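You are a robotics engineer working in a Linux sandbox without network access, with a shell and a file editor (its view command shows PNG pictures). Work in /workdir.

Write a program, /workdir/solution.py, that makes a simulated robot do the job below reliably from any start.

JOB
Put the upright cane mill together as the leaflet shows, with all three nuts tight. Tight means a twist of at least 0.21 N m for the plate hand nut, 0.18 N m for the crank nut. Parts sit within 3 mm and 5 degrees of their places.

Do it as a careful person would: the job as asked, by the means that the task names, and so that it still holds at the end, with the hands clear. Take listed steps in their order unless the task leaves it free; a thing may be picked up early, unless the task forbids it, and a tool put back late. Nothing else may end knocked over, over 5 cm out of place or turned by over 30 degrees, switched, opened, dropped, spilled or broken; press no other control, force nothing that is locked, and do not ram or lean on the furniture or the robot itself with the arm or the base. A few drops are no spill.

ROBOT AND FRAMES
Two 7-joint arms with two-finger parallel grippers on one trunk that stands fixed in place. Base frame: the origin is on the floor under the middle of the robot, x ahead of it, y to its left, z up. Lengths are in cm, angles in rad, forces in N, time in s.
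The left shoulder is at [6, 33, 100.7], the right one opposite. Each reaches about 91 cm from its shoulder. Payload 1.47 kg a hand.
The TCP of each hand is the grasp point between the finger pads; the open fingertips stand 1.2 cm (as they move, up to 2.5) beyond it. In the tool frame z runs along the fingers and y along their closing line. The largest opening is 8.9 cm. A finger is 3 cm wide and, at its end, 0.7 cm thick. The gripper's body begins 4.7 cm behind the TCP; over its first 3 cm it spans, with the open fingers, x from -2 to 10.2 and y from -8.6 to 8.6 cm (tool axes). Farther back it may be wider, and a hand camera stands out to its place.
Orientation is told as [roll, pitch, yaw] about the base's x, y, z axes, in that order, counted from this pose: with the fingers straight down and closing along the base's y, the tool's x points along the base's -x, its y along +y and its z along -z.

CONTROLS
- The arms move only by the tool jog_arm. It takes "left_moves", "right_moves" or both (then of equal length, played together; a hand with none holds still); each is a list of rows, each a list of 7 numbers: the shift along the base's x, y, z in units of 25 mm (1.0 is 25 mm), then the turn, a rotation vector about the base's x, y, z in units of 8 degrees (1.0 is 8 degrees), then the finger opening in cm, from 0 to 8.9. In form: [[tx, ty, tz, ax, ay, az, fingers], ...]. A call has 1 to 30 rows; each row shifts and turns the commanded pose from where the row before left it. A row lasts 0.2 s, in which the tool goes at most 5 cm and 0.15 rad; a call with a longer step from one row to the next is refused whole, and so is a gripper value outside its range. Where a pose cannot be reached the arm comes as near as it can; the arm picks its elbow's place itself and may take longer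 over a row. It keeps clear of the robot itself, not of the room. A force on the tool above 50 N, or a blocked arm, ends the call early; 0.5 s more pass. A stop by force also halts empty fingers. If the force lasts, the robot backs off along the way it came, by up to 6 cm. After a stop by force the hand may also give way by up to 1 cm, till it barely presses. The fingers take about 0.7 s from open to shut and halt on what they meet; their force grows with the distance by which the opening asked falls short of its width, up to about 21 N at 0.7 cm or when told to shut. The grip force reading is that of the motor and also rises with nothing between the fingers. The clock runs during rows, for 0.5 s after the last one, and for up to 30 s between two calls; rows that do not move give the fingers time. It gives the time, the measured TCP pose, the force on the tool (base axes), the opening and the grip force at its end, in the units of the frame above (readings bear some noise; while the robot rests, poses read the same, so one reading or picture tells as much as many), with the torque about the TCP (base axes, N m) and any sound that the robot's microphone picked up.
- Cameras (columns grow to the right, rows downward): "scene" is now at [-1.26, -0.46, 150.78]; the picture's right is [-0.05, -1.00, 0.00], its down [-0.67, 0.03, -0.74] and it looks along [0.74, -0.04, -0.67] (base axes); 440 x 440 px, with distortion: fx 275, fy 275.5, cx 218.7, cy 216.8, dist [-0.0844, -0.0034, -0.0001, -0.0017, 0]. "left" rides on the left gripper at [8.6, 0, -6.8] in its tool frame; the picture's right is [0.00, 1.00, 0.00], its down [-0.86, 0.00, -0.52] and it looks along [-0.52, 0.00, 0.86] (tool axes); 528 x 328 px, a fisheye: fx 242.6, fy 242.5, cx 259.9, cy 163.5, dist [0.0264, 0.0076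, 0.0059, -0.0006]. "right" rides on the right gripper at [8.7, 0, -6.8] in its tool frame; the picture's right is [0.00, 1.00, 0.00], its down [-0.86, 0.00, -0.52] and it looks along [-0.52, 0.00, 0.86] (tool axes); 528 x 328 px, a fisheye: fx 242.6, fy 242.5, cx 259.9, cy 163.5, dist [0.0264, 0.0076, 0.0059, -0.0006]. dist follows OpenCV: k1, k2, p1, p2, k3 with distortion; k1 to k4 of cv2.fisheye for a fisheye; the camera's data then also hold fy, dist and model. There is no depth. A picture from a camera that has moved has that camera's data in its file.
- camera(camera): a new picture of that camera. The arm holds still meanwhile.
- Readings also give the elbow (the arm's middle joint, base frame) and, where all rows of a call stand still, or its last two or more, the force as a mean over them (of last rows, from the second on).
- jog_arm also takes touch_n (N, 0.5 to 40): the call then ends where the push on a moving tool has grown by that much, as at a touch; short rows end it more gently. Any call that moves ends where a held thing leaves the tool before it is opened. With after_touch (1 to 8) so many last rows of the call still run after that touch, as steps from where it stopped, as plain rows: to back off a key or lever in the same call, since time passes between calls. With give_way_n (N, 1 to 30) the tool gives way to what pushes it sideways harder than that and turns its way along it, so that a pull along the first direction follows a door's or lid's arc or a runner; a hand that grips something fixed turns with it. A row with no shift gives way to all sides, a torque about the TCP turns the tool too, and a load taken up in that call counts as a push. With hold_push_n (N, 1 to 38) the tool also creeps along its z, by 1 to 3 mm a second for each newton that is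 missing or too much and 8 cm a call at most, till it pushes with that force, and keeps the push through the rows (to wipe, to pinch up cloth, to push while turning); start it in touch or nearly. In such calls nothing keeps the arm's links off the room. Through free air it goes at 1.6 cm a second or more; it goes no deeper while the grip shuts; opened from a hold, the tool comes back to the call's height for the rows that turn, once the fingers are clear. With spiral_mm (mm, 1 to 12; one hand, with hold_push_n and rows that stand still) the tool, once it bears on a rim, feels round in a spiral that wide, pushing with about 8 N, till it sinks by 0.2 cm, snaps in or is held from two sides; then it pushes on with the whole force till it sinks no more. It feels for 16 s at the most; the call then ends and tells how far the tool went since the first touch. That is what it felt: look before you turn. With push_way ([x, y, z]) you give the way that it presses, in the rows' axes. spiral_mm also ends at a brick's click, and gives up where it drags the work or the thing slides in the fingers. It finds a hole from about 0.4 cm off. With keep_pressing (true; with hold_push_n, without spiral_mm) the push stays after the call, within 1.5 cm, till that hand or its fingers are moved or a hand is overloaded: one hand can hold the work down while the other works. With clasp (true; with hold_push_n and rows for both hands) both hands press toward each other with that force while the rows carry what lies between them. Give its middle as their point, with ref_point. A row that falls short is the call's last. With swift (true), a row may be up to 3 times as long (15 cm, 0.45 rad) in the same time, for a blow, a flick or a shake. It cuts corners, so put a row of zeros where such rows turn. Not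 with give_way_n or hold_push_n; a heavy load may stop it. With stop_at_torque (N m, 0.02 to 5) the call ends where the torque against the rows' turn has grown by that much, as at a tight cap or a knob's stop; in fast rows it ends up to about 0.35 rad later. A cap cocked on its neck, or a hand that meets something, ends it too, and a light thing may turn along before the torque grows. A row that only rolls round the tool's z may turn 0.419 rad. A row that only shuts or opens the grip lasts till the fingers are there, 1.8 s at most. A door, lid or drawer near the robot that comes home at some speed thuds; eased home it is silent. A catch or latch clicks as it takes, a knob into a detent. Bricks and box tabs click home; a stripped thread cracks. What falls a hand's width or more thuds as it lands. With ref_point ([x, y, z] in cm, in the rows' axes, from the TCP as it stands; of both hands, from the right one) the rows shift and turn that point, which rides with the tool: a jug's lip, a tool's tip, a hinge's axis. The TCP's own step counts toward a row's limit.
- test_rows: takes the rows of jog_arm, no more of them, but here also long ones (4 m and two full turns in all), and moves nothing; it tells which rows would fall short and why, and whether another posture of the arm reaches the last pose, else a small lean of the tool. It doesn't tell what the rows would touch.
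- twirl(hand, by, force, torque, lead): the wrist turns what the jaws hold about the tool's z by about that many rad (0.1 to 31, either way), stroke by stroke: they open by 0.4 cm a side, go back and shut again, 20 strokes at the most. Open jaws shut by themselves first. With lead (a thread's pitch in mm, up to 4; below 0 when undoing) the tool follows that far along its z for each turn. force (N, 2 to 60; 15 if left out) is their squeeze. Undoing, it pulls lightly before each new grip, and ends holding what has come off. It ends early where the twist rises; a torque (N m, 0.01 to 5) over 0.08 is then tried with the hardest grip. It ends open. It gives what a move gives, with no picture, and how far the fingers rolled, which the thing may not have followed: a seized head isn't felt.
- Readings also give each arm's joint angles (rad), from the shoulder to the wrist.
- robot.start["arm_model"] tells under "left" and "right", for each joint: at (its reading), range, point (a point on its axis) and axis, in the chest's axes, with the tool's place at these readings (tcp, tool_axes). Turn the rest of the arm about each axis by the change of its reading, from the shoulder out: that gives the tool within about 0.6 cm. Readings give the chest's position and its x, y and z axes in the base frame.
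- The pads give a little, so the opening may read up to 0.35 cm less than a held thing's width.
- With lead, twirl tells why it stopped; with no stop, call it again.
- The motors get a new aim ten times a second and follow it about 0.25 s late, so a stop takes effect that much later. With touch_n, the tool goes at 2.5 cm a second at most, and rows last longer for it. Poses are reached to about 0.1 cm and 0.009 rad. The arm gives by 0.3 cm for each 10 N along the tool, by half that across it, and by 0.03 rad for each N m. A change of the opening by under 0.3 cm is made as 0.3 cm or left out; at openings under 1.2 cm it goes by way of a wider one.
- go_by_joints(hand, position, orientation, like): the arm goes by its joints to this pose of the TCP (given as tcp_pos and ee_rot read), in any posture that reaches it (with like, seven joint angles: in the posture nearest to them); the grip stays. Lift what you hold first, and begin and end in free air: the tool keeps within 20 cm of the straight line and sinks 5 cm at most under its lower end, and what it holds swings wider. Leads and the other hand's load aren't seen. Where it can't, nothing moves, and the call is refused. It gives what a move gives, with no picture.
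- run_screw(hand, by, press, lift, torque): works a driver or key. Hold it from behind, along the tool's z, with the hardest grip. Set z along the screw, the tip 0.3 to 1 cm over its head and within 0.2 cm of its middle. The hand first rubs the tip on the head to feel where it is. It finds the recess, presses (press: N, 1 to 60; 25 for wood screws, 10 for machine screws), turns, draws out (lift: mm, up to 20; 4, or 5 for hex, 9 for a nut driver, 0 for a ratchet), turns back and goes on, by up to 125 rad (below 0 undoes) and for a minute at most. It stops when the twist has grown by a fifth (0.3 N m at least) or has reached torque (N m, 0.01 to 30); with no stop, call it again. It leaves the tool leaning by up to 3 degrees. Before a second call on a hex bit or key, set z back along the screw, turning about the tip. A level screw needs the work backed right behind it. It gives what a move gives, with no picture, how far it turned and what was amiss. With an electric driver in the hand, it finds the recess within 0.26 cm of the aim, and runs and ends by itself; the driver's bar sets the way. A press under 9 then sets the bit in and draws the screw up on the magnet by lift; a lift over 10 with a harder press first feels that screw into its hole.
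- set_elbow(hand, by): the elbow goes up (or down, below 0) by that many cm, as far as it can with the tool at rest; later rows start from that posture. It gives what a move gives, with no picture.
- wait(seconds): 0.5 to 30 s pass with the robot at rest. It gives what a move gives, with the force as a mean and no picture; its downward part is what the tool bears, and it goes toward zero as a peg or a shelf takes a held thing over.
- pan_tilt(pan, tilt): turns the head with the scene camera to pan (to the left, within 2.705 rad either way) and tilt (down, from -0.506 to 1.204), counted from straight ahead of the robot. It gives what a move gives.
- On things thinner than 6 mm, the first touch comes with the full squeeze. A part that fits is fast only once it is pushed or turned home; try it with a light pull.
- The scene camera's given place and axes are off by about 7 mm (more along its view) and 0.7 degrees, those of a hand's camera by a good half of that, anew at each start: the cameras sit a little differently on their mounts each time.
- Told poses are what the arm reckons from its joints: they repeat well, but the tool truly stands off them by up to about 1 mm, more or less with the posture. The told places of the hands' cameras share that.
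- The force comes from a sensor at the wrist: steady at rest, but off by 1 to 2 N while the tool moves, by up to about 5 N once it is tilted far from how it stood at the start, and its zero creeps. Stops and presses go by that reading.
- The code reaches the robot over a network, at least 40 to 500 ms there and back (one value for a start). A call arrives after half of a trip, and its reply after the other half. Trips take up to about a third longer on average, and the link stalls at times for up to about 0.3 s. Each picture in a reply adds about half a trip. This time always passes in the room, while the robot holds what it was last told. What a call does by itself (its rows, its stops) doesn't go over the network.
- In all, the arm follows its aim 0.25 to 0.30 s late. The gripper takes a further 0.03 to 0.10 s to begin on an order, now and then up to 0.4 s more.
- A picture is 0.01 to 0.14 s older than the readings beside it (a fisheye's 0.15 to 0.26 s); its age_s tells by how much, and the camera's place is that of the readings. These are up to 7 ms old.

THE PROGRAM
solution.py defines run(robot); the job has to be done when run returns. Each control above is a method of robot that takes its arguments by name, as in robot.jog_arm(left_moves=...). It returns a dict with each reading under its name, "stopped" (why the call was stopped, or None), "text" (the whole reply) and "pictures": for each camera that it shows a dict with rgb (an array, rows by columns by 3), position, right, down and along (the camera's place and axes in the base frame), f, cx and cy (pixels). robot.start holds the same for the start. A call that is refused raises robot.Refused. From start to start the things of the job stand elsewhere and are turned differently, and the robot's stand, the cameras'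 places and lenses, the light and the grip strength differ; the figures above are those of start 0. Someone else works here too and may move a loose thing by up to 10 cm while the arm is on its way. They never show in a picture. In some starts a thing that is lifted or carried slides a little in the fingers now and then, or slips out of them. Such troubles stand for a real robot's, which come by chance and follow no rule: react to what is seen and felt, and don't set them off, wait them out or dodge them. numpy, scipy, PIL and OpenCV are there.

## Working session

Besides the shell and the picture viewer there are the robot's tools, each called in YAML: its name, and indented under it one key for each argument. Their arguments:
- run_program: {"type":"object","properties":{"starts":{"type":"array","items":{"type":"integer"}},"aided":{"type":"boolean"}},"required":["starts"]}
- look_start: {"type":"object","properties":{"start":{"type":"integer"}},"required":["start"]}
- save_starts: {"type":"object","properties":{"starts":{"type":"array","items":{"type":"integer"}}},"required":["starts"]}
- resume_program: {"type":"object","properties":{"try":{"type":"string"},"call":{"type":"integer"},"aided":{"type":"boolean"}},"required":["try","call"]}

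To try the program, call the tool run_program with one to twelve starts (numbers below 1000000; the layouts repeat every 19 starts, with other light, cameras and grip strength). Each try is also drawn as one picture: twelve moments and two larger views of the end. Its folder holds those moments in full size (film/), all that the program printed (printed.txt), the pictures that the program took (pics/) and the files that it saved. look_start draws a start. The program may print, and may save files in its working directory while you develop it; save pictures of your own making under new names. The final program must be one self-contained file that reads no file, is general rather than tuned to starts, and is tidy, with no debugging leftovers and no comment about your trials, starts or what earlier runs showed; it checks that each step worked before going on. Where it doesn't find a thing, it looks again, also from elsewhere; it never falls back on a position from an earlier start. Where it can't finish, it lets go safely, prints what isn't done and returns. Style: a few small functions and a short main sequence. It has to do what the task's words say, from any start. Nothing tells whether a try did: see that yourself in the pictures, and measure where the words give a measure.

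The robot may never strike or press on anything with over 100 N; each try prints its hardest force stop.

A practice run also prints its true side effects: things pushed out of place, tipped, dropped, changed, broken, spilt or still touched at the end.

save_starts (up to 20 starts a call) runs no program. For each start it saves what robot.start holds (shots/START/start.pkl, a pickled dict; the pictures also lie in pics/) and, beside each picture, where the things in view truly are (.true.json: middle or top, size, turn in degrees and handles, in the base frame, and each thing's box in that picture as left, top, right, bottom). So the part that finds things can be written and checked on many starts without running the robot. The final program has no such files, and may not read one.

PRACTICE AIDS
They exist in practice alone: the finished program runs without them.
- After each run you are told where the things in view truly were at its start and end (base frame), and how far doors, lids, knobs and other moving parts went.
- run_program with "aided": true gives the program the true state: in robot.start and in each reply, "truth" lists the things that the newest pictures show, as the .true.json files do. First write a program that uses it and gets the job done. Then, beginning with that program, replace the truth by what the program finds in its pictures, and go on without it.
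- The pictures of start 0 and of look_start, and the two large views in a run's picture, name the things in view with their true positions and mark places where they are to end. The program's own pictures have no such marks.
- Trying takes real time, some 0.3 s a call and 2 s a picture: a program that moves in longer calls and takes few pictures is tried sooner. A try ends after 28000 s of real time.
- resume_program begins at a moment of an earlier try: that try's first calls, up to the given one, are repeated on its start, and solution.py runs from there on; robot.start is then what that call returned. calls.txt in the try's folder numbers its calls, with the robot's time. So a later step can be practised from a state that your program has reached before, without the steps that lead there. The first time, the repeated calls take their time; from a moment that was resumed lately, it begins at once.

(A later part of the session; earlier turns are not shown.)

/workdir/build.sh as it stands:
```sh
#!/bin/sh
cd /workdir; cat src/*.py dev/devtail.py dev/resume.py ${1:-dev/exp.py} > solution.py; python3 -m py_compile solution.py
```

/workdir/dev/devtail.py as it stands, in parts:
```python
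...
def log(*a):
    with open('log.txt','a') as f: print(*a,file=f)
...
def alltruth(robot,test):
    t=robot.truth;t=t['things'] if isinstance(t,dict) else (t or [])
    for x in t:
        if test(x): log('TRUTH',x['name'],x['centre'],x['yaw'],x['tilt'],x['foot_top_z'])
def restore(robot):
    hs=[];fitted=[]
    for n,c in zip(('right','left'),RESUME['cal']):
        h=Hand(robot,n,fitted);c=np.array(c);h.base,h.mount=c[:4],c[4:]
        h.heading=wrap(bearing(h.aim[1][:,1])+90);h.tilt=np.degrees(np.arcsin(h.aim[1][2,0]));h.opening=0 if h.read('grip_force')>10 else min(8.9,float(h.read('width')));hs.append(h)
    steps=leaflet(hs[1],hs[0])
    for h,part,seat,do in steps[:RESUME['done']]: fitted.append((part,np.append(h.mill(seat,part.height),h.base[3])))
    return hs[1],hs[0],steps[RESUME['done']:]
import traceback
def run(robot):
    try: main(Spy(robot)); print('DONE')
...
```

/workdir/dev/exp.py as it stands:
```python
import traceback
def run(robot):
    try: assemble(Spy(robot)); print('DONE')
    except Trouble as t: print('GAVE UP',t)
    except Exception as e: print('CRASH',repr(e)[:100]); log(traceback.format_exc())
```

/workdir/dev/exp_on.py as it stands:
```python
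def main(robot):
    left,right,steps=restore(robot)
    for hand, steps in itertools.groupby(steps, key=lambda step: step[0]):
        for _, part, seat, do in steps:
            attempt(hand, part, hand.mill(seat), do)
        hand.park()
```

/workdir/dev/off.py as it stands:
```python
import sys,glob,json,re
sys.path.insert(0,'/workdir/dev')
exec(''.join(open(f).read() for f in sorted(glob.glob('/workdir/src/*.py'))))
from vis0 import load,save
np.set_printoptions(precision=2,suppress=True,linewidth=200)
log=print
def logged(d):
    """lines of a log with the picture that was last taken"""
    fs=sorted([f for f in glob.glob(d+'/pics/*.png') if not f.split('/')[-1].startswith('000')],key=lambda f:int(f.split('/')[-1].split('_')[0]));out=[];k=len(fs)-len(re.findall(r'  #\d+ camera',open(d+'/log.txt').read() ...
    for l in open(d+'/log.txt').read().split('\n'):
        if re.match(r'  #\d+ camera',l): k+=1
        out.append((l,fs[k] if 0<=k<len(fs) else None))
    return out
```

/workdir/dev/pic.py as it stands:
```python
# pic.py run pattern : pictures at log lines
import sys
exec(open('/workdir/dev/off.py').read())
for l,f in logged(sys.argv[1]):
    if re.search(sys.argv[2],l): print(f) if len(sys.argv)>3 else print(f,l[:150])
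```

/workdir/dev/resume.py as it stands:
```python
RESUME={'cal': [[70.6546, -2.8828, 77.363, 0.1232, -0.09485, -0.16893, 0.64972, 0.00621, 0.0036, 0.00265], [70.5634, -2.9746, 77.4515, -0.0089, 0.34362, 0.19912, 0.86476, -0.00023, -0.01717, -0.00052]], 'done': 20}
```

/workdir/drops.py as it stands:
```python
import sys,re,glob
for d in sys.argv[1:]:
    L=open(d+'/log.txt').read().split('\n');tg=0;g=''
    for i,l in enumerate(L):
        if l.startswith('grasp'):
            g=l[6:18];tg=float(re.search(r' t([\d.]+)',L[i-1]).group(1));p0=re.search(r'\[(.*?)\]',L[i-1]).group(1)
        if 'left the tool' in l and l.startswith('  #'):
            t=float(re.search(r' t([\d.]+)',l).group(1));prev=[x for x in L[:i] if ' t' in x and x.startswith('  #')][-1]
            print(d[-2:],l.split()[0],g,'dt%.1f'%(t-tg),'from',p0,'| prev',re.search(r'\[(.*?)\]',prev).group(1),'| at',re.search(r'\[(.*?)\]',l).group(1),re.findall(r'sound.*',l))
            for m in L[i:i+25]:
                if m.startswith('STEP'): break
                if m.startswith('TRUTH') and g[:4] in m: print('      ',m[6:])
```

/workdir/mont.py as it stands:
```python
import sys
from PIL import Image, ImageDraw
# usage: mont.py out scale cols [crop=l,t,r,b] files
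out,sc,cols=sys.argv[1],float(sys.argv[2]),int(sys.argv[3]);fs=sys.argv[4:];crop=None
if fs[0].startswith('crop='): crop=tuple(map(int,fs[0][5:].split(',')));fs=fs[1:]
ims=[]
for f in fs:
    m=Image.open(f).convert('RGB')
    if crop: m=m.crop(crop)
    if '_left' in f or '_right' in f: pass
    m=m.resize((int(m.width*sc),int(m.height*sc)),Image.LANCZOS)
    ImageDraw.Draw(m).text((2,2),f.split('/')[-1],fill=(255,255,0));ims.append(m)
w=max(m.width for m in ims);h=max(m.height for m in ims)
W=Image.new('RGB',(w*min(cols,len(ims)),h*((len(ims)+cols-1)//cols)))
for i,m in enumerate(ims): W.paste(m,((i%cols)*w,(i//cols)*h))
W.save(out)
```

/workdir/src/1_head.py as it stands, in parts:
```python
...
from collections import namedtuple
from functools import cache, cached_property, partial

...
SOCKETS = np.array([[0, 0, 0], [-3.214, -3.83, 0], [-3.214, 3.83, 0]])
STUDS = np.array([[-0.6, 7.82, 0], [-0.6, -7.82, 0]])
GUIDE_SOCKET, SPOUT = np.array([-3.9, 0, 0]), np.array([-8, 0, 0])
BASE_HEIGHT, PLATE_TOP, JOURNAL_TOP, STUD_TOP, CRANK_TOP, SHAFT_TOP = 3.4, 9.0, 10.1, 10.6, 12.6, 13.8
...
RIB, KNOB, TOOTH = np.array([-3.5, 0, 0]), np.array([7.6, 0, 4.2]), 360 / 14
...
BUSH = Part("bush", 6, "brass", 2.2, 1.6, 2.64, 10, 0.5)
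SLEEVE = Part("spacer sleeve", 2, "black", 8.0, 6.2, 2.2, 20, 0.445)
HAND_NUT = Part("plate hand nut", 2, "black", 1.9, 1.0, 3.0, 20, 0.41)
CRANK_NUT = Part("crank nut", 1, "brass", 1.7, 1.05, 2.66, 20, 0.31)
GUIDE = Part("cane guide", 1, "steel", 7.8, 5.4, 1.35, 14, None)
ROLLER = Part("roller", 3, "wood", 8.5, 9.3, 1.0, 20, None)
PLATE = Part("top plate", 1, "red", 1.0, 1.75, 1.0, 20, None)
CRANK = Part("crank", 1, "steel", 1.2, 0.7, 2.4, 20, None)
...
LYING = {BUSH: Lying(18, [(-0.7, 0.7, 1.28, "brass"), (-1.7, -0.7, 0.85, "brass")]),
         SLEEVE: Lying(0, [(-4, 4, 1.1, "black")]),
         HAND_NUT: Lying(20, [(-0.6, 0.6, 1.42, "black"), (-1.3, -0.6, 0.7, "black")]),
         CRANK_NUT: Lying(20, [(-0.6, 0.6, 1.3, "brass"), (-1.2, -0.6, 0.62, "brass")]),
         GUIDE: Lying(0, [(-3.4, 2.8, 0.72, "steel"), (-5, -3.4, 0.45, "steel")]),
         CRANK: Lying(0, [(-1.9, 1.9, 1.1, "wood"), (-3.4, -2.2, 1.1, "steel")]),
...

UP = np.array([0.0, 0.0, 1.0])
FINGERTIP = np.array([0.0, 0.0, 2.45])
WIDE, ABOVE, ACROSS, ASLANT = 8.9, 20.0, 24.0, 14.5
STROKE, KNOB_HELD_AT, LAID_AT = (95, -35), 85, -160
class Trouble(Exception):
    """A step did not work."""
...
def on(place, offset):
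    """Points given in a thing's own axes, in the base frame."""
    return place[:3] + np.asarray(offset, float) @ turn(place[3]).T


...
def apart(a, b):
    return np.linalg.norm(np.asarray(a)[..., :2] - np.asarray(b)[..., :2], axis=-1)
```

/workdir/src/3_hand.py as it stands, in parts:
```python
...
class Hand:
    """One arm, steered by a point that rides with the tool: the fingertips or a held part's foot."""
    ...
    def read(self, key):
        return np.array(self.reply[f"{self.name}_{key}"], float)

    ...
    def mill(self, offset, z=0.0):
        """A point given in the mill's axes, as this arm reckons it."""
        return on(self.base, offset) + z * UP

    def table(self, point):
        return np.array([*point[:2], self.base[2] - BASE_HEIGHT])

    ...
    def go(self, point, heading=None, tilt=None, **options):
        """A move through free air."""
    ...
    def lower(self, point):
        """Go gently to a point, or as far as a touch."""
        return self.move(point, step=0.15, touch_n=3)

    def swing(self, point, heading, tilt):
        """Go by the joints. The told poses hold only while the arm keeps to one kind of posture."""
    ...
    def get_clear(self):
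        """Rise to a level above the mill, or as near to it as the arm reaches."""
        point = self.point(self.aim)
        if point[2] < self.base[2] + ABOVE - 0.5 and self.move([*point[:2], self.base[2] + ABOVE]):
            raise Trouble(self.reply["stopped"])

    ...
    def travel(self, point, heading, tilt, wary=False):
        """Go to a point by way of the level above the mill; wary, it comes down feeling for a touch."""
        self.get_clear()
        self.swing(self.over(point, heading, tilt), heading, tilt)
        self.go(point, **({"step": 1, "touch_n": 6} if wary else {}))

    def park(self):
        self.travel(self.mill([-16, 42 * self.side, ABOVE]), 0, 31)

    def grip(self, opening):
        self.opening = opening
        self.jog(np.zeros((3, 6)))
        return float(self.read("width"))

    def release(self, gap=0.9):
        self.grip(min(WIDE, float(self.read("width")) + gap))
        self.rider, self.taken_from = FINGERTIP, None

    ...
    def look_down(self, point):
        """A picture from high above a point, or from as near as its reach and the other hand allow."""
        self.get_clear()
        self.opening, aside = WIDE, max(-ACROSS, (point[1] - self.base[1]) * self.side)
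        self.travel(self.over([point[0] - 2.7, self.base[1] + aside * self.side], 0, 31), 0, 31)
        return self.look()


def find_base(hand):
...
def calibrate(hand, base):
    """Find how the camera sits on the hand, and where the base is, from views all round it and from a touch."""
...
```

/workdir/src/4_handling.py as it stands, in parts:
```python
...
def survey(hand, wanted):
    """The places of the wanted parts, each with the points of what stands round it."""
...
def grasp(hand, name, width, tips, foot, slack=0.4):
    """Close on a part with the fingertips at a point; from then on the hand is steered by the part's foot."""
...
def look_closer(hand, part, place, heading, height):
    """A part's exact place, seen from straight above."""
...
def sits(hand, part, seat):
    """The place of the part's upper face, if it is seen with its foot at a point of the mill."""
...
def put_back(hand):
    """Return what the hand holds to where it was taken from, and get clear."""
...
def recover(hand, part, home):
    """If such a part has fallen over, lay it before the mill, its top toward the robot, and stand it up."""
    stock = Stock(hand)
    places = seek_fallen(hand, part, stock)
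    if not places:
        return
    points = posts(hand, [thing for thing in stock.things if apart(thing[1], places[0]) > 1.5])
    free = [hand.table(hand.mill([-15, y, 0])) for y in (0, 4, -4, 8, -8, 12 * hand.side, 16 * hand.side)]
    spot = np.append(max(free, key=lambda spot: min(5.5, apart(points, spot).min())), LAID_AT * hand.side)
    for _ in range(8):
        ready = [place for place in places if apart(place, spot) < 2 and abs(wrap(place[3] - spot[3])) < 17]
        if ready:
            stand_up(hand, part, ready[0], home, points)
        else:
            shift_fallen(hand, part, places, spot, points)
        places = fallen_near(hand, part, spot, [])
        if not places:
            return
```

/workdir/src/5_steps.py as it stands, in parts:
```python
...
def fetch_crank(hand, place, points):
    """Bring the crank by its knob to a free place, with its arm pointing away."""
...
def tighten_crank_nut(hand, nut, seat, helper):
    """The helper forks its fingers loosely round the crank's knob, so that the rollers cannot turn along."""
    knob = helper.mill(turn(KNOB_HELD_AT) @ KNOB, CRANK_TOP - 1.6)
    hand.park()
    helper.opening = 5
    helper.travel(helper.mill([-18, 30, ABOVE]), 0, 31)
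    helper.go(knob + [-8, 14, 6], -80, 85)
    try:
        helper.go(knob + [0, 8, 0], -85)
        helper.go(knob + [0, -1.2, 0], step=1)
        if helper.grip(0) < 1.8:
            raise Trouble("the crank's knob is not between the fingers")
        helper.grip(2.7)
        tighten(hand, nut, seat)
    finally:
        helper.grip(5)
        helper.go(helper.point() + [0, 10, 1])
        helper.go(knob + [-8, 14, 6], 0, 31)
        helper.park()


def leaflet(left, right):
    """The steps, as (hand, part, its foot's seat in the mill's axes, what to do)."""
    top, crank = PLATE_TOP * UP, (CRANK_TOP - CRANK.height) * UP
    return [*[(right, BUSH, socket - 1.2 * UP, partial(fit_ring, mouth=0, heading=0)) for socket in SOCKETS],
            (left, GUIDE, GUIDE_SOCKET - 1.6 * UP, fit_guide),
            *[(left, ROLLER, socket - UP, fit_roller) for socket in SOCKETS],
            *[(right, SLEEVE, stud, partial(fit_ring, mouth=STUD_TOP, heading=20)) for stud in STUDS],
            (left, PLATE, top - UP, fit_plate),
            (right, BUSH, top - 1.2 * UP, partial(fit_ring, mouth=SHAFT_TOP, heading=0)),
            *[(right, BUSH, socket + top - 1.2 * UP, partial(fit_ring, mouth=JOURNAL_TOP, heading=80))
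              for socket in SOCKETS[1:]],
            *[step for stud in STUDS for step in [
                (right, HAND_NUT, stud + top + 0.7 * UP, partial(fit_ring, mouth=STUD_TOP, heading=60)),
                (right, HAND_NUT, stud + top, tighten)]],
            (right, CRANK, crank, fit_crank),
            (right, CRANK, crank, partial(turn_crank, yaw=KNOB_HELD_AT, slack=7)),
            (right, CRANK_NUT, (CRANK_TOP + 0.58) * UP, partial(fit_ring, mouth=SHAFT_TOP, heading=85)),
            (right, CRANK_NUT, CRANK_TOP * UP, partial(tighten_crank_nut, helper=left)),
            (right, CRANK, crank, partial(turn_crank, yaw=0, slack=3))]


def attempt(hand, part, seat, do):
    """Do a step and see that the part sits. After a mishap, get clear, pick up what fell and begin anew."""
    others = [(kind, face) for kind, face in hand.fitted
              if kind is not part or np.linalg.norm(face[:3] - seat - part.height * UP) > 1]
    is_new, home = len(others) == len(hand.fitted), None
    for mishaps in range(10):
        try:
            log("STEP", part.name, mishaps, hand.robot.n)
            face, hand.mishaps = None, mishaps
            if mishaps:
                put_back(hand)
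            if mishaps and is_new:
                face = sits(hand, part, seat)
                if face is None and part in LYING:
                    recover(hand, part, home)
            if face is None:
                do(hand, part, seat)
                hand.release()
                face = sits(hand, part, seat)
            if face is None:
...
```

```bash
cd /workdir && python3 - <<'E'
p='src/5_steps.py';s=open(p).read()
s=s[:s.index('def leaflet')]+'''def leaflet(left, right):
    """The steps in their order."""
    top, crank = PLATE_TOP * UP, (CRANK_TOP - CRANK.height) * UP
    return [*[Step(right, "fit", BUSH, socket - 1.2 * UP, partial(fit_ring, mouth=0, heading=0)) for socket in SOCKETS],
            Step(left, "fit", GUIDE, GUIDE_SOCKET - 1.6 * UP, fit_guide),
            *[Step(left, "fit", ROLLER, socket - UP, fit_roller) for socket in SOCKETS],
            *[Step(right, "fit", SLEEVE, stud, partial(fit_ring, mouth=STUD_TOP, heading=20)) for stud in STUDS],
            Step(left, "fit", PLATE, top - UP, fit_plate),
            Step(right, "fit", BUSH, top - 1.2 * UP, partial(fit_ring, mouth=SHAFT_TOP, heading=0)),
            *[Step(right, "fit", BUSH, socket + top - 1.2 * UP, partial(fit_ring, mouth=JOURNAL_TOP, heading=80))
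              for socket in SOCKETS[1:]],
            *[step for stud in STUDS for step in [
                Step(right, "fit", HAND_NUT, stud + top + 0.7 * UP, partial(fit_ring, mouth=STUD_TOP, heading=60)),
                Step(right, "tighten", HAND_NUT, stud + top, tighten)]],
            Step(right, "fit", CRANK, crank, fit_crank),
            Step(right, "turn aside", CRANK, crank, partial(turn_crank, yaw=KNOB_HELD_AT, slack=7)),
            Step(right, "fit", CRANK_NUT, (CRANK_TOP + 0.58) * UP, partial(fit_ring, mouth=SHAFT_TOP, heading=85)),
            Step(right, "tighten", CRANK_NUT, CRANK_TOP * UP, partial(tighten_crank_nut, helper=left)),
            Step(right, "turn back", CRANK, crank, partial(turn_crank, yaw=0, slack=3))]


def attempt(hand, verb, part, seat, do):
    """Do a step and see that the part sits. After a mishap, get clear, pick up what fell and begin anew."""
    seat, home = hand.mill(seat), None
    for mishaps in range(12):
        try:
            log("STEP", part.name, mishaps, hand.robot.n)
            face, hand.mishaps = None, mishaps
            if mishaps:
                put_back(hand)
            if mishaps and verb == "fit":
                face = sits(hand, part, seat)
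                if face is None and part in LYING:
                    recover(hand, part, home)
            if face is None:
                do(hand, part, seat)
                hand.release()
                face = sits(hand, part, seat)
            if face is None:
                raise Trouble(f"the {part.name} is not seen in its seat")
            hand.fitted[:] = [thing for thing in hand.fitted
                              if thing[0] is not part or np.linalg.norm((thing[1] - face)[:3]) > 1] + [(part, face)]
            return
        except (Trouble, hand.robot.Refused) as trouble:
            print(f"Trying anew to {verb} the {part.name}: {trouble}")
            log("TROUBLE", trouble, hand.robot.n)
            home = home or hand.taken_from
    raise Trouble(f"cannot {verb} the {part.name}")


def run(robot):
    fitted = []
    left, right = Hand(robot, "left", fitted), Hand(robot, "right", fitted)
    steps = leaflet(left, right)
    try:
        get_ready(left, right)
        while steps:
            attempt(*steps[0])
            done = steps.pop(0)
            if not steps or steps[0].hand is not done.hand:
                done.hand.park()
        print("The mill is put together and its three nuts are tight.")
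    except (Trouble, robot.Refused) as trouble:
        print(f"Stopped: {trouble}. Not done:", ", ".join(f"{step.verb} the {step.part.name}" for step in steps))
        for hand in left, right:
            with suppress(Trouble, robot.Refused):
                if hand.base is not None:
                    put_back(hand)
                    hand.park()
'''
open(p,'w').write(s)
p='src/1_head.py';s=open(p).read()
s=s.replace('from functools import','from contextlib import suppress\nfrom functools import')
s=s.replace('''UP = np.array([0.0, 0.0, 1.0])''','''# A step of the leaflet; seat is where the part's foot belongs, in the mill's axes.
Step = namedtuple("Step", "hand verb part seat do")

UP = np.array([0.0, 0.0, 1.0])''')
open(p,'w').write(s)
p='src/3_hand.py';s=open(p).read()
s=s.replace('''    hand.park()


def posts(''','''

def get_ready(left, right):
    """Find the mill, and calibrate each hand on it."""
    for hand in right, left:
        hand.swing([52, 40 * hand.side, 100], 0, 31)
    base = find_base(right)
    for hand in right, left:
        try:
            calibrate(hand, base)
        except Trouble:
            hand.get_clear()
            calibrate(hand, find_base(hand))
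        hand.park()


def posts(''')
open(p,'w').write(s)
p='dev/devtail.py';s=open(p).read()
s=s.replace("for h,part,seat,do in steps[:RESUME['done']]","for h,verb,part,seat,do in steps[:RESUME['done']]")
s=s.replace("import traceback\n","""import traceback,builtins
assemble=run
def print(*a): builtins.print(' '.join(map(str,a)).replace('Trying anew to ','').replace('stopped in ','').replace(' hand)',')')[:75])
""")
open(p,'w').write(s)
open('dev/exp_on.py','w').write('''def go_on(steps):
    for hand, steps in itertools.groupby(steps, key=lambda step: step[0]):
        for step in steps: attempt(*step)
        hand.park()
def main(robot):
    left,right,steps=restore(robot)
    go_on(steps)
''')
open('dev/exp_fallc.py','w').write(open('dev/exp_on.py').read()+'''
def main(robot):
    left,right,steps=restore(robot)
    hand=right;left.park()
    place, points = survey(hand, CRANK)[0]
    place = look_closer(hand, CRANK, place, 0, 7)
    fetch_crank(hand,place,points)
    place, points = survey(hand, CRANK)[0]
    place = look_closer(hand, CRANK, place, 0, 7)
    knob = on(place, KNOB - 2.2 * UP);hand.opening=4
    hand.travel(knob+4*UP,80,5)
    grasp(hand,'crank',2.4,knob,hand.table(knob))
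    t=hand.table(knob)
    hand.go(t+4*UP,step=1);hand.go(t+4*UP,80,65,swing=4);hand.lower(t+1.8*UP)
    hand.release(3);hand.grip(WIDE)
    hand.look_down(t-[5,0,0]);log('TOPPLED');alltruth(hand.robot,lambda x:'crank' in x['name'])
    go_on(steps)
''')
E
cat mkres.py; python3 mkres.py runs/027_start29 17; ./build.sh dev/exp_fallc.py; sed -n '/^def calibrate/,/^def posts/p' src/3_hand.py | tail -22
```

```text
# mkres.py run steps_done [cal run]: writes dev/resume.py, prints the call to resume from
import sys,re
L=open(sys.argv[1]+'/log.txt').read().split('\n');n=int(sys.argv[2])
cal=[eval(l[l.rindex('['):]) for l in L if l.startswith('cal ')]
st=[l for l in L if re.match(r'STEP .* 0 \d+$',l)]
open('dev/resume.py','w').write(f'RESUME={dict(cal=cal,done=n)}\n');print(st[n])
STEP crank 0 744
    hand.travel(hand.mill(1.7 * UP), 0, 20)
    if not hand.lower(hand.mill(-0.7 * UP)):
        raise Trouble("the base is not felt where it was seen")
    hand.base, hand.mount = np.split(solve(args=[[hand.point()[2] - 1.5 * sin(20)]]).x, [4])
    log("cal", best.x, np.std(best.fun), hand.point()[2] - 1.5 * sin(20), [*hand.base.round(4).tolist(), *hand.mount.round(5).tolist()])


def get_ready(left, right):
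    """Find the mill, and calibrate each hand on it."""
    for hand in right, left:
        hand.swing([52, 40 * hand.side, 100], 0, 31)
    base = find_base(right)
    for hand in right, left:
        try:
            calibrate(hand, base)
        except Trouble:
            hand.get_clear()
            calibrate(hand, find_base(hand))
        hand.park()


def posts(hand, things):
```

resume_program:
  try: "027_start29"
  call: 744
  aided: true

```text
start 29: the program crashed; ended at 1541 s after 1 calls; force stops 0; side effects: none; picture: runs/030_start29/film.png
truly, at the start (base frame, cm): brass bush middle [56.9, -20.2, 75.1], turned -61.0 degrees; brass bush middle [52.0, -24.2, 75.1], turned -93.0 degrees; brass bush middle [55.4, -33.7, 75.1], turned -88.0 degrees; brass bush middle [62.3, -19.8, 75.1], turned -89.0 degrees; brass bush middle [63.6, -25.6, 75.1], turned -105.0 degrees; brass bush middle [75.0, -37.3, 75.1], turned -59.0 degrees; driving roller middle [71.0, 37.5, 81.7], turned -90.0 degrees; side roller middle [71.0, 29.0, 79.9], turned -90.0 degrees; side roller middle [71.0, 20.5, 79.9], turned -90.0 degrees; cane guide middle [71.1, 14.2, 78.6], turned -90.0 degrees; spacer sleeve middle [68.0, -45.7, 78.0], turned -70.0 degrees; spacer sleeve middle [60.8, -38.4, 78.0], turned -65.0 degrees; mill top plate middle [58.1, 26.1, 75.5], turned -101.0 degrees; mill crank middle [83.0, -26.4, 76.7], turned -80.0 degrees; plate hand nut middle [59.4, -11.4, 74.9], turned -86.0 degrees; plate hand nut middle [70.4, -24.1, 74.9], turned -114.0 degrees
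truly, at the end (base frame, cm): brass bush middle [67.4, -6.8, 77.3], turned -55.0 degrees; brass bush middle [67.4, 0.8, 77.3], turned -89.0 degrees; brass bush middle [70.7, -3.0, 77.3], turned -92.0 degrees; brass bush middle [67.4, 0.8, 86.3], turned -8.0 degrees; brass bush middle [67.4, -6.8, 86.3], turned 8.0 degrees; brass bush middle [70.7, -2.9, 86.3], turned -60.0 degrees; driving roller middle [70.7, -3.0, 83.8], turned -101.0 degrees; side roller middle [67.4, -6.8, 82.0], turned -98.0 degrees; side roller middle [67.4, 0.8, 82.0], turned -88.0 degrees; cane guide middle [66.7, -3.0, 79.7], turned -90.0 degrees; spacer sleeve middle [69.9, -10.8, 81.4], turned -42.0 degrees; spacer sleeve middle [70.1, 4.8, 81.4], turned -55.0 degrees; mill top plate middle [69.0, -2.9, 86.9], turned -90.0 degrees; mill crank middle [83.0, -26.4, 76.7], turned -80.0 degrees; plate hand nut middle [70.0, -10.8, 87.3], turned -18.0 degrees; plate hand nut middle [70.0, 4.8, 87.3], turned -72.0 degrees
  File "solution.py", line 480, in park
    self.travel(self.mill([-16, 42 * self.side, ABOVE]), 0, 31)
    ~~~~~~~~~~~^^^^^^^^^^^^^^^^^^^^^^^^^^^^^^^^^^^^^^^^^^^^^^^^
  File "solution.py", line 476, in travel
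    self.swing(self.over(point, heading, tilt), heading, tilt)
    ~~~~~~~~~~^^^^^^^^^^^^^^^^^^^^^^^^^^^^^^^^^^^^^^^^^^^^^^^^
  File "solution.py", line 445, in swing
    self.reply = self.robot.go_by_joints(
                 ~~~~~~~~~~~~~~~~~~~~~~~^
        hand=self.name, position=self.aim[0].tolist(),
        ^^^^^^^^^^^^^^^^^^^^^^^^^^^^^^^^^^^^^^^^^^^^^^
        orientation=Rotation.from_matrix(axes @ attitude(180, 0)).as_euler("xyz").tolist(),
        ^^^^^^^^^^^^^^^^^^^^^^^^^^^^^^^^^^^^^^^^^^^^^^^^^^^^^^^^^^^^^^^^^^^^^^^^^^^^^^^^^^^
        like=[0.2, 0.4, 0, 1.7, 0, 0.8, float(0.3 + self.side * np.radians(heading))])
        ^^^^^^^^^^^^^^^^^^^^^^^^^^^^^^^^^^^^^^^^^^^^^^^^^^^^^^^^^^^^^^^^^^^^^^^^^^^^^^
  File "solution.py", line 1161, in call
    log(f"  #{s.n} {name[:3]} {h[0]} t{r['t']} [{f(r[h+'_tcp_pos'])}] [{f(r[h+'_ee_rot'])}] F[{f(r[h+'_contact_force'])}] T[{f(r[h+'_ft_torque'])}] w{r[h+'_width']} g{r[h+'_grip_force']}",o or '',*extra,*(['q',r[h+'_joint angles']] if name[0]=='g' or abs(r[h+'_joint angles'][0])>1.3 else []))
    ~~~^^^^^^^^^^^^^^^^^^^^^^^^^^^^^^^^^^^^^^^^^^^^^^^^^^^^^^^^^^^^^^^^^^^^^^^^^^^^^^^^^^^^^^^^^^^^^^^^^^^^^^^^^^^^^^^^^^^^^^^^^^^^^^^^^^^^^^^^^^^^^^^^^^^^^^^^^^^^^^^^^^^^^^^^^^^^^^^^^^^^^^^^^^^^^^^^^^^^^^^^^^^^^^^^^^^^^^^^^^^^^^^^^^^^^^^^^^^^^^^^^^^^^^^^^^^^^^^^^^^^^^^^^^^^^^^^^^^^^^^^^^^^^^
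  File "solution.py", line 1146, in log
    with open('log.txt','a') as f: print(*a,file=f)
                                   ~~~~~^^^^^^^^^^^
TypeError: print() got an unexpected keyword argument 'file'

During handling of the above exception, another exception occurred:

Traceback (most recent call last):
  File "solution.py", line 1186, in run
    except Exception as e: print('CRASH',repr(e)[:100]); log(traceback.format_exc())
                                                         ~~~^^^^^^^^^^^^^^^^^^^^^^^^
  File "solution.py", line 1146, in log
    with open('log.txt','a') as f: print(*a,file=f)
                                   ~~~~~^^^^^^^^^^^
TypeError: print() got an unexpected keyword argument 'file'
```

```bash
cd /workdir && sed -i "s/as f: print(\*a,file=f)/as f: builtins.print(*a,file=f)/" dev/devtail.py && ./build.sh dev/exp_fallc.py && grep -n "builtins" solution.py | cut -c1-120
```

```text
1146:    with open('log.txt','a') as f: builtins.print(*a,file=f)
1180:import traceback,builtins
1182:def print(*a): builtins.print(' '.join(map(str,a)).replace('Trying anew to ','').replace('stopped in ','').replace(
```

resume_program:
  try: "027_start29"
  call: 744
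  aided: true

```text
start 29: the program ran to its end; ended at 2952 s after 887 calls; force stops 0; side effects: none; picture: runs/031_start29/film.png
truly, at the start (base frame, cm): brass bush middle [56.9, -20.2, 75.1], turned -61.0 degrees; brass bush middle [52.0, -24.2, 75.1], turned -93.0 degrees; brass bush middle [55.4, -33.7, 75.1], turned -88.0 degrees; brass bush middle [62.3, -19.8, 75.1], turned -89.0 degrees; brass bush middle [63.6, -25.6, 75.1], turned -105.0 degrees; brass bush middle [75.0, -37.3, 75.1], turned -59.0 degrees; driving roller middle [71.0, 37.5, 81.7], turned -90.0 degrees; side roller middle [71.0, 29.0, 79.9], turned -90.0 degrees; side roller middle [71.0, 20.5, 79.9], turned -90.0 degrees; cane guide middle [71.1, 14.2, 78.6], turned -90.0 degrees; spacer sleeve middle [68.0, -45.7, 78.0], turned -70.0 degrees; spacer sleeve middle [60.8, -38.4, 78.0], turned -65.0 degrees; mill top plate middle [58.1, 26.1, 75.5], turned -101.0 degrees; mill crank middle [83.0, -26.4, 76.7], turned -80.0 degrees; plate hand nut middle [59.4, -11.4, 74.9], turned -86.0 degrees; plate hand nut middle [70.4, -24.1, 74.9], turned -114.0 degrees
truly, at the end (base frame, cm): brass bush middle [67.5, 0.8, 86.3], turned -10.0 degrees; brass bush middle [67.4, -6.8, 86.3], turned 8.0 degrees; brass bush middle [70.6, -3.0, 86.3], turned -60.0 degrees; driving roller middle [70.6, -3.0, 83.8], turned -96.0 degrees; side roller middle [67.4, -6.8, 82.0], turned -98.0 degrees; side roller middle [67.5, 0.8, 82.0], turned -98.0 degrees; cane guide middle [66.7, -3.0, 79.7], turned -90.0 degrees; spacer sleeve middle [69.9, -10.8, 81.4], turned -42.0 degrees; spacer sleeve middle [70.1, 4.8, 81.4], turned -55.0 degrees; mill top plate middle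 [69.0, -2.9, 86.9], turned -90.0 degrees; mill crank middle [57.2, 2.8, 79.1], turned -166.0 degrees; plate hand nut middle [70.0, -10.8, 87.3], turned -18.0 degrees; plate hand nut middle [70.0, 4.8, 87.3], turned -72.0 degrees; crank nut middle [66.2, -37.1, 74.9], turned -61.0 degrees
fit the crank: no crank is to be seen
fit the crank: row 30 (right): the held thing left the tool; the commanded 
fit the crank: no crank is to be seen
fit the crank: no crank is to be seen
fit the crank: no crank is to be seen
fit the crank: no crank is to be seen
fit the crank: no crank is to be seen
fit the crank: no crank is to be seen
fit the crank: no crank is to be seen
fit the crank: no crank is to be seen
fit the crank: no crank is to be seen
fit the crank: no crank is to be seen
GAVE UP cannot fit the crank
```

```bash
cd /workdir; grep -v '^  #' runs/031_start29/log.txt | grep -v '^sits' | cut -c1-200 | head -70
```

```text
survey 4 ck ck
closer crank [ 82.35 -22.46  75.46 -79.4 ] 0.01 0.87
grasp crank [ 83.75 -29.93  74.26] 0.0 [-1.58  0.01  5.24]
survey 2 ck ck
closer crank [ 58.05 -23.49  75.46  -0.25] -0.0 0.96
grasp crank [ 65.65 -23.52  74.26] 80.0 [-0.28  0.    5.64]
TOPPLED
TRUTH mill crank [60.0, -26.9, 75.2] -16.0 86 [73.6, 76.8]
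TRUTH crank nut [66.2, -37.1, 74.9] -61.0 0 [74.0, 75.7]
STEP crank 0 58
survey 8 k k
TROUBLE no crank is to be seen 85
STEP crank 1 85
hints [(0.78, [64.0, -28.0, 75.0, 252.0]), (0.76, [64.0, -28.0, 75.0, 252.0]), (0.75, [64.0, -28.0, 75.0, 258.0]), (0.72, [64.0, -29.0, 75.0, 264.0])]
near [ 64.21 -28.41  75.36 252.  ] 74.25869999999999 [(0.75, [64.1, -28.4, 75.4, 258.0])]
TRUTH mill crank [60.0, -26.9, 75.2] -16.0 86 [73.6, 76.8]
shift [ 64.11 -28.41  74.86] 78.0 0 1.305
grasp crank [ 64.11 -28.41  74.26] 78.0 [-0.11 -0.    3.05]
near [ 55.76   1.13  74.26 160.  ] 74.25869999999999 [(0.7, [56.3, 1.1, 75.4, 162.0])]
TRUTH mill crank [58.4, 4.0, 75.2] -119.0 86 [73.6, 76.8]
grasp crank [59.49  0.08 75.36] 162.0 [-2.13 -0.    4.16]
TROUBLE stopped in row 30 (right hand): the held thing left the tool; the commanded pose is now the measured one 156
STEP crank 2 156
hints [(0.64, [57.0, 3.0, 75.0, 174.0])]
near [ 56.89   2.83  75.36 174.  ] 74.25869999999999 []
TRUTH mill crank [57.2, 2.8, 79.1] -166.0 88 [73.8, 84.3]
survey 8 k k
TROUBLE no crank is to be seen 230
STEP crank 3 230
hints [(0.62, [57.0, 3.0, 75.0, 174.0])]
near [ 56.86   2.82  75.36 174.  ] 74.25869999999999 []
TRUTH mill crank [57.2, 2.8, 79.1] -166.0 88 [73.8, 84.3]
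survey 8 k kr
TROUBLE no crank is to be seen 303
STEP crank 4 303
hints [(0.63, [57.0, 3.0, 75.0, 174.0])]
near [ 56.9    2.86  75.36 174.  ] 74.25869999999999 []
TRUTH mill crank [57.2, 2.8, 79.1] -166.0 88 [73.8, 84.3]
survey 8 k kr
TROUBLE no crank is to be seen 376
STEP crank 5 376
hints [(0.62, [57.0, 3.0, 75.0, 174.0])]
near [ 56.88   2.8   75.36 174.  ] 74.25869999999999 []
TRUTH mill crank [57.2, 2.8, 79.1] -166.0 88 [73.8, 84.3]
survey 8 k gk
TROUBLE no crank is to be seen 449
STEP crank 6 449
hints [(0.63, [57.0, 3.0, 75.0, 180.0])]
near [ 56.97   2.76  75.36 180.  ] 74.25869999999999 []
TRUTH mill crank [57.2, 2.8, 79.1] -166.0 88 [73.8, 84.3]
survey 8 k gk
TROUBLE no crank is to be seen 522
STEP crank 7 522
hints [(0.63, [57.0, 3.0, 75.0, 174.0])]
near [ 56.89   2.84  75.36 174.  ] 74.25869999999999 []
TRUTH mill crank [57.2, 2.8, 79.1] -166.0 88 [73.8, 84.3]
survey 8 k k
TROUBLE no crank is to be seen 595
STEP crank 8 595
hints [(0.6, [57.0, 3.0, 75.0, 174.0])]
near [ 56.86   2.84  75.36 174.  ] 74.25869999999999 []
TRUTH mill crank [57.2, 2.8, 79.1] -166.0 88 [73.8, 84.3]
survey 8 k kr
TROUBLE no crank is to be seen 668
STEP crank 9 668
hints [(0.62, [57.0, 3.0, 75.0, 174.0])]
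near [ 56.92   2.81  75.36 174.  ] 74.25869999999999 []
TRUTH mill crank [57.2, 2.8, 79.1] -166.0 88 [73.8, 84.3]
survey 8 k k
TROUBLE no crank is to be seen 741
```

```bash
cd /workdir; grep -m1 -B16 "held thing left" runs/031_start29/log.txt | cut -c1-170 | sed -e 's/ jog / /'; f=$(python3 dev/pic.py runs/031_start29 "^near" f | head -3); echo $f; python3 mont.py /tmp/m.png 1 3 $f
```

```text
  #143 r t1795.9 [48.07 -13.87 99.78] [-0.002 0.539 3.14] F[0.0 -1.1 1.0] T[0.15 0.07 0.05] w8.89 g0.0 
  #144 camera right
  #145 go_ r t1798.5 [49.32 11.01 99.8] [0.0 0.543 3.138] F[-0.2 -1.2 1.1] T[0.16 0.07 0.06] w8.89 g0.0  q [1.038, 0.253, -0.141, 1.778, -0.531, 0.834, 1.216]
  #146 r t1800.5 [49.31 11.23 99.72] [0.0 0.543 3.138] F[0.2 -1.6 0.7] T[0.2 0.11 0.08] w8.89 g0.1 
  #147 camera right
  #148 go_ r t1801.8 [51.71 1.09 99.71] [-0.002 0.543 -3.142] F[0.5 -1.2 0.8] T[0.16 0.13 0.06] w8.89 g0.0  q [0.925, 0.063, -0.194, 2.037, -0.548, 0.698, 1.098]
  #149 r t1803.1 [51.78 1.12 99.78] [0.0 0.543 3.142] F[-0.1 -1.3 1.1] T[0.17 0.08 0.06] w8.89 g0.0 
  #150 camera right
near [ 55.76   1.13  74.26 160.  ] 74.25869999999999 [(0.7, [56.3, 1.1, 75.4, 162.0])]
TRUTH mill crank [58.4, 4.0, 75.2] -119.0 86 [73.6, 76.8]
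  #151 go_ r t1811.4 [55.45 1.42 99.58] [0.0 -0.698 -0.313] F[-0.4 -2.0 1.0] T[0.26 0.06 0.14] w8.89 g0.1  q [0.796, 0.22, -0.01, 1.85, -0.819, 0.894, -1.571]
  #152 r t1814.1 [55.38 1.35 81.7] [0.0 -0.696 -0.314] F[-0.3 -1.9 1.1] T[0.26 0.09 0.14] w3.81 g0.0 
  #153 r t1816.9 [55.41 1.46 77.16] [0.0 -0.696 -0.314] F[-0.1 -1.7 1.1] T[0.21 0.1 0.11] w3.81 g0.0 {'touch_n': 6}
  #154 r t1818.5 [55.41 1.45 77.18] [0.0 -0.696 -0.314] F[0.3 -1.8 1.4] T[0.22 0.12 0.11] w2.31 g26.8 
grasp crank [59.49  0.08 75.36] 162.0 [-2.13 -0.    4.16]
  #155 r t1820.6 [55.42 1.38 81.03] [0.0 -0.696 -0.314] F[0.1 -1.7 0.2] T[0.21 0.13 0.1] w2.31 g26.9 
  #156 r t1827.2 [56.94 0.8 83.96] [0.0 0.503 -2.468] F[0.2 -0.8 1.0] T[0.07 0.05 0.02] w0.0 g21.6  stopped in row 30 (right hand): the held thing left the tool; the 
runs/031_start29/pics/943_right.png runs/031_start29/pics/963_right.png runs/031_start29/pics/1017_right.png
```

View /tmp/m.png

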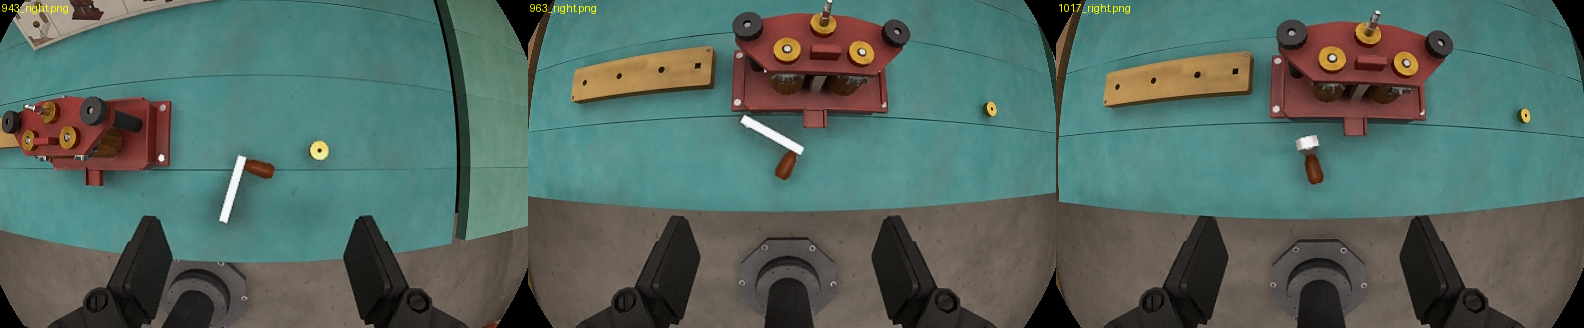

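```bash
cd /workdir && python3 - <<'E'
p='src/4_handling.py';s=open(p).read()
old=s[s.index('    free = [hand.table(hand.mill([-15, y, 0]))'):s.index('    for _ in range(8):\n        ready')]
new='''    free = [hand.table(hand.mill([-15, y * hand.side, 0])) for y in (0, -4, 4, -8, 8, 12, 16, 20, 24, 28)]
    room = 11 if part is CRANK else 5.5
    spot = np.append(max(free, key=lambda spot: min(room, apart(points, spot).min())), LAID_AT * hand.side)
'''
s=s.replace(old,new)
open(p,'w').write(s)
p='dev/exp_fallc.py';s=open(p).read()
s=s.replace("    go_on(steps)\n","    go_on(steps)\n",1)
i=s.rindex("    go_on(steps)")
s=s[:i]+'''    for _ in range(2):
        try:
            recover(hand,CRANK,None);log('AFTER');alltruth(hand.robot,lambda x:'crank' in x['name']);break
        except Trouble as t: log('TROUBLE',t);put_back(hand)
    survey(hand,CRANK)
    go_on(steps)
'''
open(p,'w').write(s)
E
./build.sh dev/exp_fallc.py; python3 drops.py runs/018* runs/025* runs/027* 2>&1 | cut -c1-120 | tail -50
```

```text
       side roller [57.7, -6.9, 79.6] -106.0 0 [74.0, 85.1]
35 #433 bush [ 61.65 dt1.9 from 61.63 -16.55 78.03 | prev 61.63 -16.55 78.03 | at 61.68 -16.5 82.22 []
       brass bush [61.6, -16.1, 75.1] -60.0 0 [74.0, 76.2]
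35 #449 bush [ 61.61 dt3.9 from 61.6 -16.48 78.11 | prev 61.62 -16.55 82.62 | at 57.6 -16.45 82.59 []
       brass bush [58.4, -16.0, 75.1] -49.0 0 [74.0, 76.2]
35 #1314 crank nut [  dt9.4 from 60.52 -35.42 77.28 | prev 56.83 -35.43 85.81 | at 57.56 -6.35 85.75 []
       crank nut [57.7, -10.4, 74.9] 14.0 0 [74.0, 75.7]
37 #125 cane guide [ dt7.1 from 70.14 14.25 82.38 | prev 56.71 14.27 86.24 | at 56.75 -2.97 86.24 []
       cane guide [60.0, -7.2, 74.6] -168.0 90 [73.7, 75.6]
37 #300 top plate [6 dt2.1 from 59.06 24.3 78.05 | prev 59.06 24.3 78.05 | at 59.13 24.31 82.37 []
       mill top plate [60.4, 23.6, 75.5] -95.0 0 [74.0, 77.0]
37 #362 bush [ 64.33 dt7.4 from 63.93 -31.6 77.99 | prev 57.23 -31.6 82.5 | at 57.51 -9.49 82.48 []
       brass bush [57.5, -13.7, 75.1] -61.0 0 [74.0, 76.2]
37 #398 bush [ 74.76 dt2.1 from 74.29 -23.7 77.99 | prev 74.29 -23.7 77.99 | at 74.35 -23.69 82.48 []
       brass bush [73.9, -22.5, 75.1] -105.0 69 [73.2, 77.1]
40 #74 bush [ 59.72 dt1.7 from 59.3 -14.04 78.22 | prev 59.3 -14.04 78.22 | at 59.32 -14.01 82.2 []
       brass bush [59.6, -13.3, 75.1] -116.0 69 [73.2, 77.1]
40 #326 bush [ 62.4  dt8.5 from 62.21 -25.79 78.22 | prev 57.29 -3.01 82.67 | at 57.23 -3.0 97.45 []
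       brass bush [59.6, -13.3, 75.1] -116.0 69 [73.2, 77.1]
       brass bush [52.0, 11.6, 75.1] 91.0 180 [74.0, 76.2]
41 #134 cane guide [ dt6.5 from 70.17 14.11 82.4 | prev 56.79 14.1 86.1 | at 56.96 -2.97 86.09 []
       cane guide [60.4, -4.5, 74.6] 162.0 90 [74.0, 75.3]
44 #304 bush [ 53.05 dt5.8 from 52.59 -36.73 77.95 | prev 57.16 -36.68 82.34 | at 57.22 -18.43 82.38 []
       brass bush [57.7, -23.8, 75.1] -72.0 0 [74.0, 76.2]
44 #989 crank [ 83.3 dt7.8 from 82.1 -32.27 79.26 | prev 64.32 -39.94 83.72 | at 65.37 -41.23 83.8 []
       mill crank [60.4, -41.8, 76.7] -29.0 0 [74.0, 79.4]
29 #450 plate hand n dt1.7 from 69.76 -24.03 77.31 | prev 69.76 -24.03 77.31 | at 69.67 -24.03 80.81 []
35 #117 bush [ 54.89 dt6.0 from 54.47 -35.51 78.06 | prev 57.22 -35.48 81.62 | at 57.28 -15.79 81.65 []
37 #93 bush [ 54.39 dt7.6 from 53.97 -15.08 78.1 | prev 57.14 -6.79 81.64 | at 57.19 -6.81 83.59 []
37 #376 bush [ 52.62 dt5.8 from 52.39 -22.28 78.02 | prev 57.29 -22.34 81.46 | at 57.24 -12.22 81.46 []
37 #529 roller [70.9 dt12.1 from 70.15 37.49 85.94 | prev 56.78 -2.96 90.12 | at 56.75 -2.95 97.28 []
37 #636 roller [70.9 dt1.8 from 70.12 29.05 85.95 | prev 70.12 29.05 85.95 | at 70.08 29.04 89.11 []
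37 #699 roller [70.9 dt9.3 from 70.13 29.05 85.95 | prev 56.8 29.07 90.15 | at 56.79 -1.5 90.18 []
40 #92 bush [ 59.73 dt5.2 from 59.34 -13.98 78.34 | prev 57.18 -14.01 81.93 | at 57.22 -6.79 81.9 []
41 #217 roller [71.0 dt8.8 from 70.19 28.99 85.92 | prev 56.85 29.02 90.15 | at 56.9 -2.97 90.13 []
41 #437 spacer sleev dt14.0 from 72.29 -43.12 82.44 | prev 56.95 4.58 98.5 | at 67.56 4.68 98.54 []
41 #758 bush [ 74.85 dt7.2 from 74.52 -32.73 78.02 | prev 57.4 -32.75 81.51 | at 57.68 -8.57 81.57 []
41 #1181 crank nut [  dt1.9 from 62.52 -30.6 77.28 | prev 62.52 -30.6 77.28 | at 62.51 -30.65 80.82 []
41 #1230 crank nut [  dt2.0 from 62.3 -28.36 77.08 | prev 62.3 -28.36 77.08 | at 62.36 -28.34 81.41 []
37 #441 plate hand n dt6.7 from 65.94 -24.55 77.32 | prev 56.79 -24.52 80.81 | at 56.98 -5.05 80.86 []
40 #149 bush [ 63.23 dt5.0 from 62.78 -31.33 78.22 | prev 57.11 -31.36 81.79 | at 57.15 -23.24 81.7 []
40 #369 spacer sleev dt7.4 from 56.65 -40.05 82.72 | prev 56.65 -40.09 86.19 | at 56.74 4.53 86.26 []
40 #486 spacer sleev dt6.2 from 62.44 -44.75 82.76 | prev 57.03 -44.78 86.32 | at 57.0 -44.8 92.34 []
40 #560 spacer sleev dt5.0 from 56.64 -45.23 82.77 | prev 56.72 -45.19 86.25 | at 56.75 -33.73 86.21 []
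41 #67 bush [ 52.53 dt6.9 from 52.07 -32.36 78.07 | prev 57.24 -32.39 81.61 | at 57.15 -2.92 81.64 []
41 #322 spacer sleev dt3.0 from 72.3 -43.07 82.53 | prev 72.3 -43.07 82.53 | at 72.28 -43.09 90.88 []
41 #358 spacer sleev dt2.0 from 72.3 -43.05 82.49 | prev 72.3 -43.05 82.49 | at 72.31 -43.07 87.3 []
41 #432 spacer sleev dt5.4 from 55.33 -44.15 82.48 | prev 56.84 -44.13 85.95 | at 56.78 -31.61 85.95 []
49 #464 bush [ 59.4  dt9.7 from 58.94 -45.4 77.96 | prev 57.52 0.54 81.46 | at 57.59 0.44 93.42 []
50 #273 spacer sleev dt2.1 from 66.9 -45.22 82.57 | prev 66.9 -45.22 82.57 | at 66.92 -45.25 86.88 []
```

resume_program:
  try: "027_start29"
  call: 744
  aided: true

```text
start 29: the program ran to its end; ended at 1567 s after 20 calls; force stops 0; side effects: none; picture: runs/032_start29/film.png
truly, at the start (base frame, cm): brass bush middle [56.9, -20.2, 75.1], turned -61.0 degrees; brass bush middle [52.0, -24.2, 75.1], turned -93.0 degrees; brass bush middle [55.4, -33.7, 75.1], turned -88.0 degrees; brass bush middle [62.3, -19.8, 75.1], turned -89.0 degrees; brass bush middle [63.6, -25.6, 75.1], turned -105.0 degrees; brass bush middle [75.0, -37.3, 75.1], turned -59.0 degrees; driving roller middle [71.0, 37.5, 81.7], turned -90.0 degrees; side roller middle [71.0, 29.0, 79.9], turned -90.0 degrees; side roller middle [71.0, 20.5, 79.9], turned -90.0 degrees; cane guide middle [71.1, 14.2, 78.6], turned -90.0 degrees; spacer sleeve middle [68.0, -45.7, 78.0], turned -70.0 degrees; spacer sleeve middle [60.8, -38.4, 78.0], turned -65.0 degrees; mill top plate middle [58.1, 26.1, 75.5], turned -101.0 degrees; mill crank middle [83.0, -26.4, 76.7], turned -80.0 degrees; plate hand nut middle [59.4, -11.4, 74.9], turned -86.0 degrees; plate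 hand nut middle [70.4, -24.1, 74.9], turned -114.0 degrees
truly, at the end (base frame, cm): brass bush middle [67.4, -6.8, 77.3], turned -55.0 degrees; brass bush middle [70.7, -3.0, 77.3], turned -92.0 degrees; brass bush middle [67.4, 0.8, 86.3], turned -8.0 degrees; brass bush middle [67.4, -6.8, 86.3], turned 8.0 degrees; brass bush middle [70.7, -2.9, 86.3], turned -60.0 degrees; driving roller middle [70.7, -3.0, 83.8], turned -101.0 degrees; side roller middle [67.4, -6.8, 82.0], turned -98.0 degrees; side roller middle [67.4, 0.8, 82.0], turned -88.0 degrees; cane guide middle [66.7, -3.0, 79.7], turned -90.0 degrees; spacer sleeve middle [69.9, -10.8, 81.4], turned -42.0 degrees; spacer sleeve middle [70.1, 4.8, 81.4], turned -55.0 degrees; mill top plate middle [69.0, -2.9, 86.9], turned -90.0 degrees; mill crank middle [83.0, -26.4, 76.7], turned -80.0 degrees; plate hand nut middle [70.0, -10.8, 87.3], turned -18.0 degrees; plate hand nut middle [70.0, 4.8, 87.3], turned -72.0 degrees; crank nut middle [66.2, -37.1, 74.9], turned -61.0 degrees
GAVE UP the crank is no longer where it was
```

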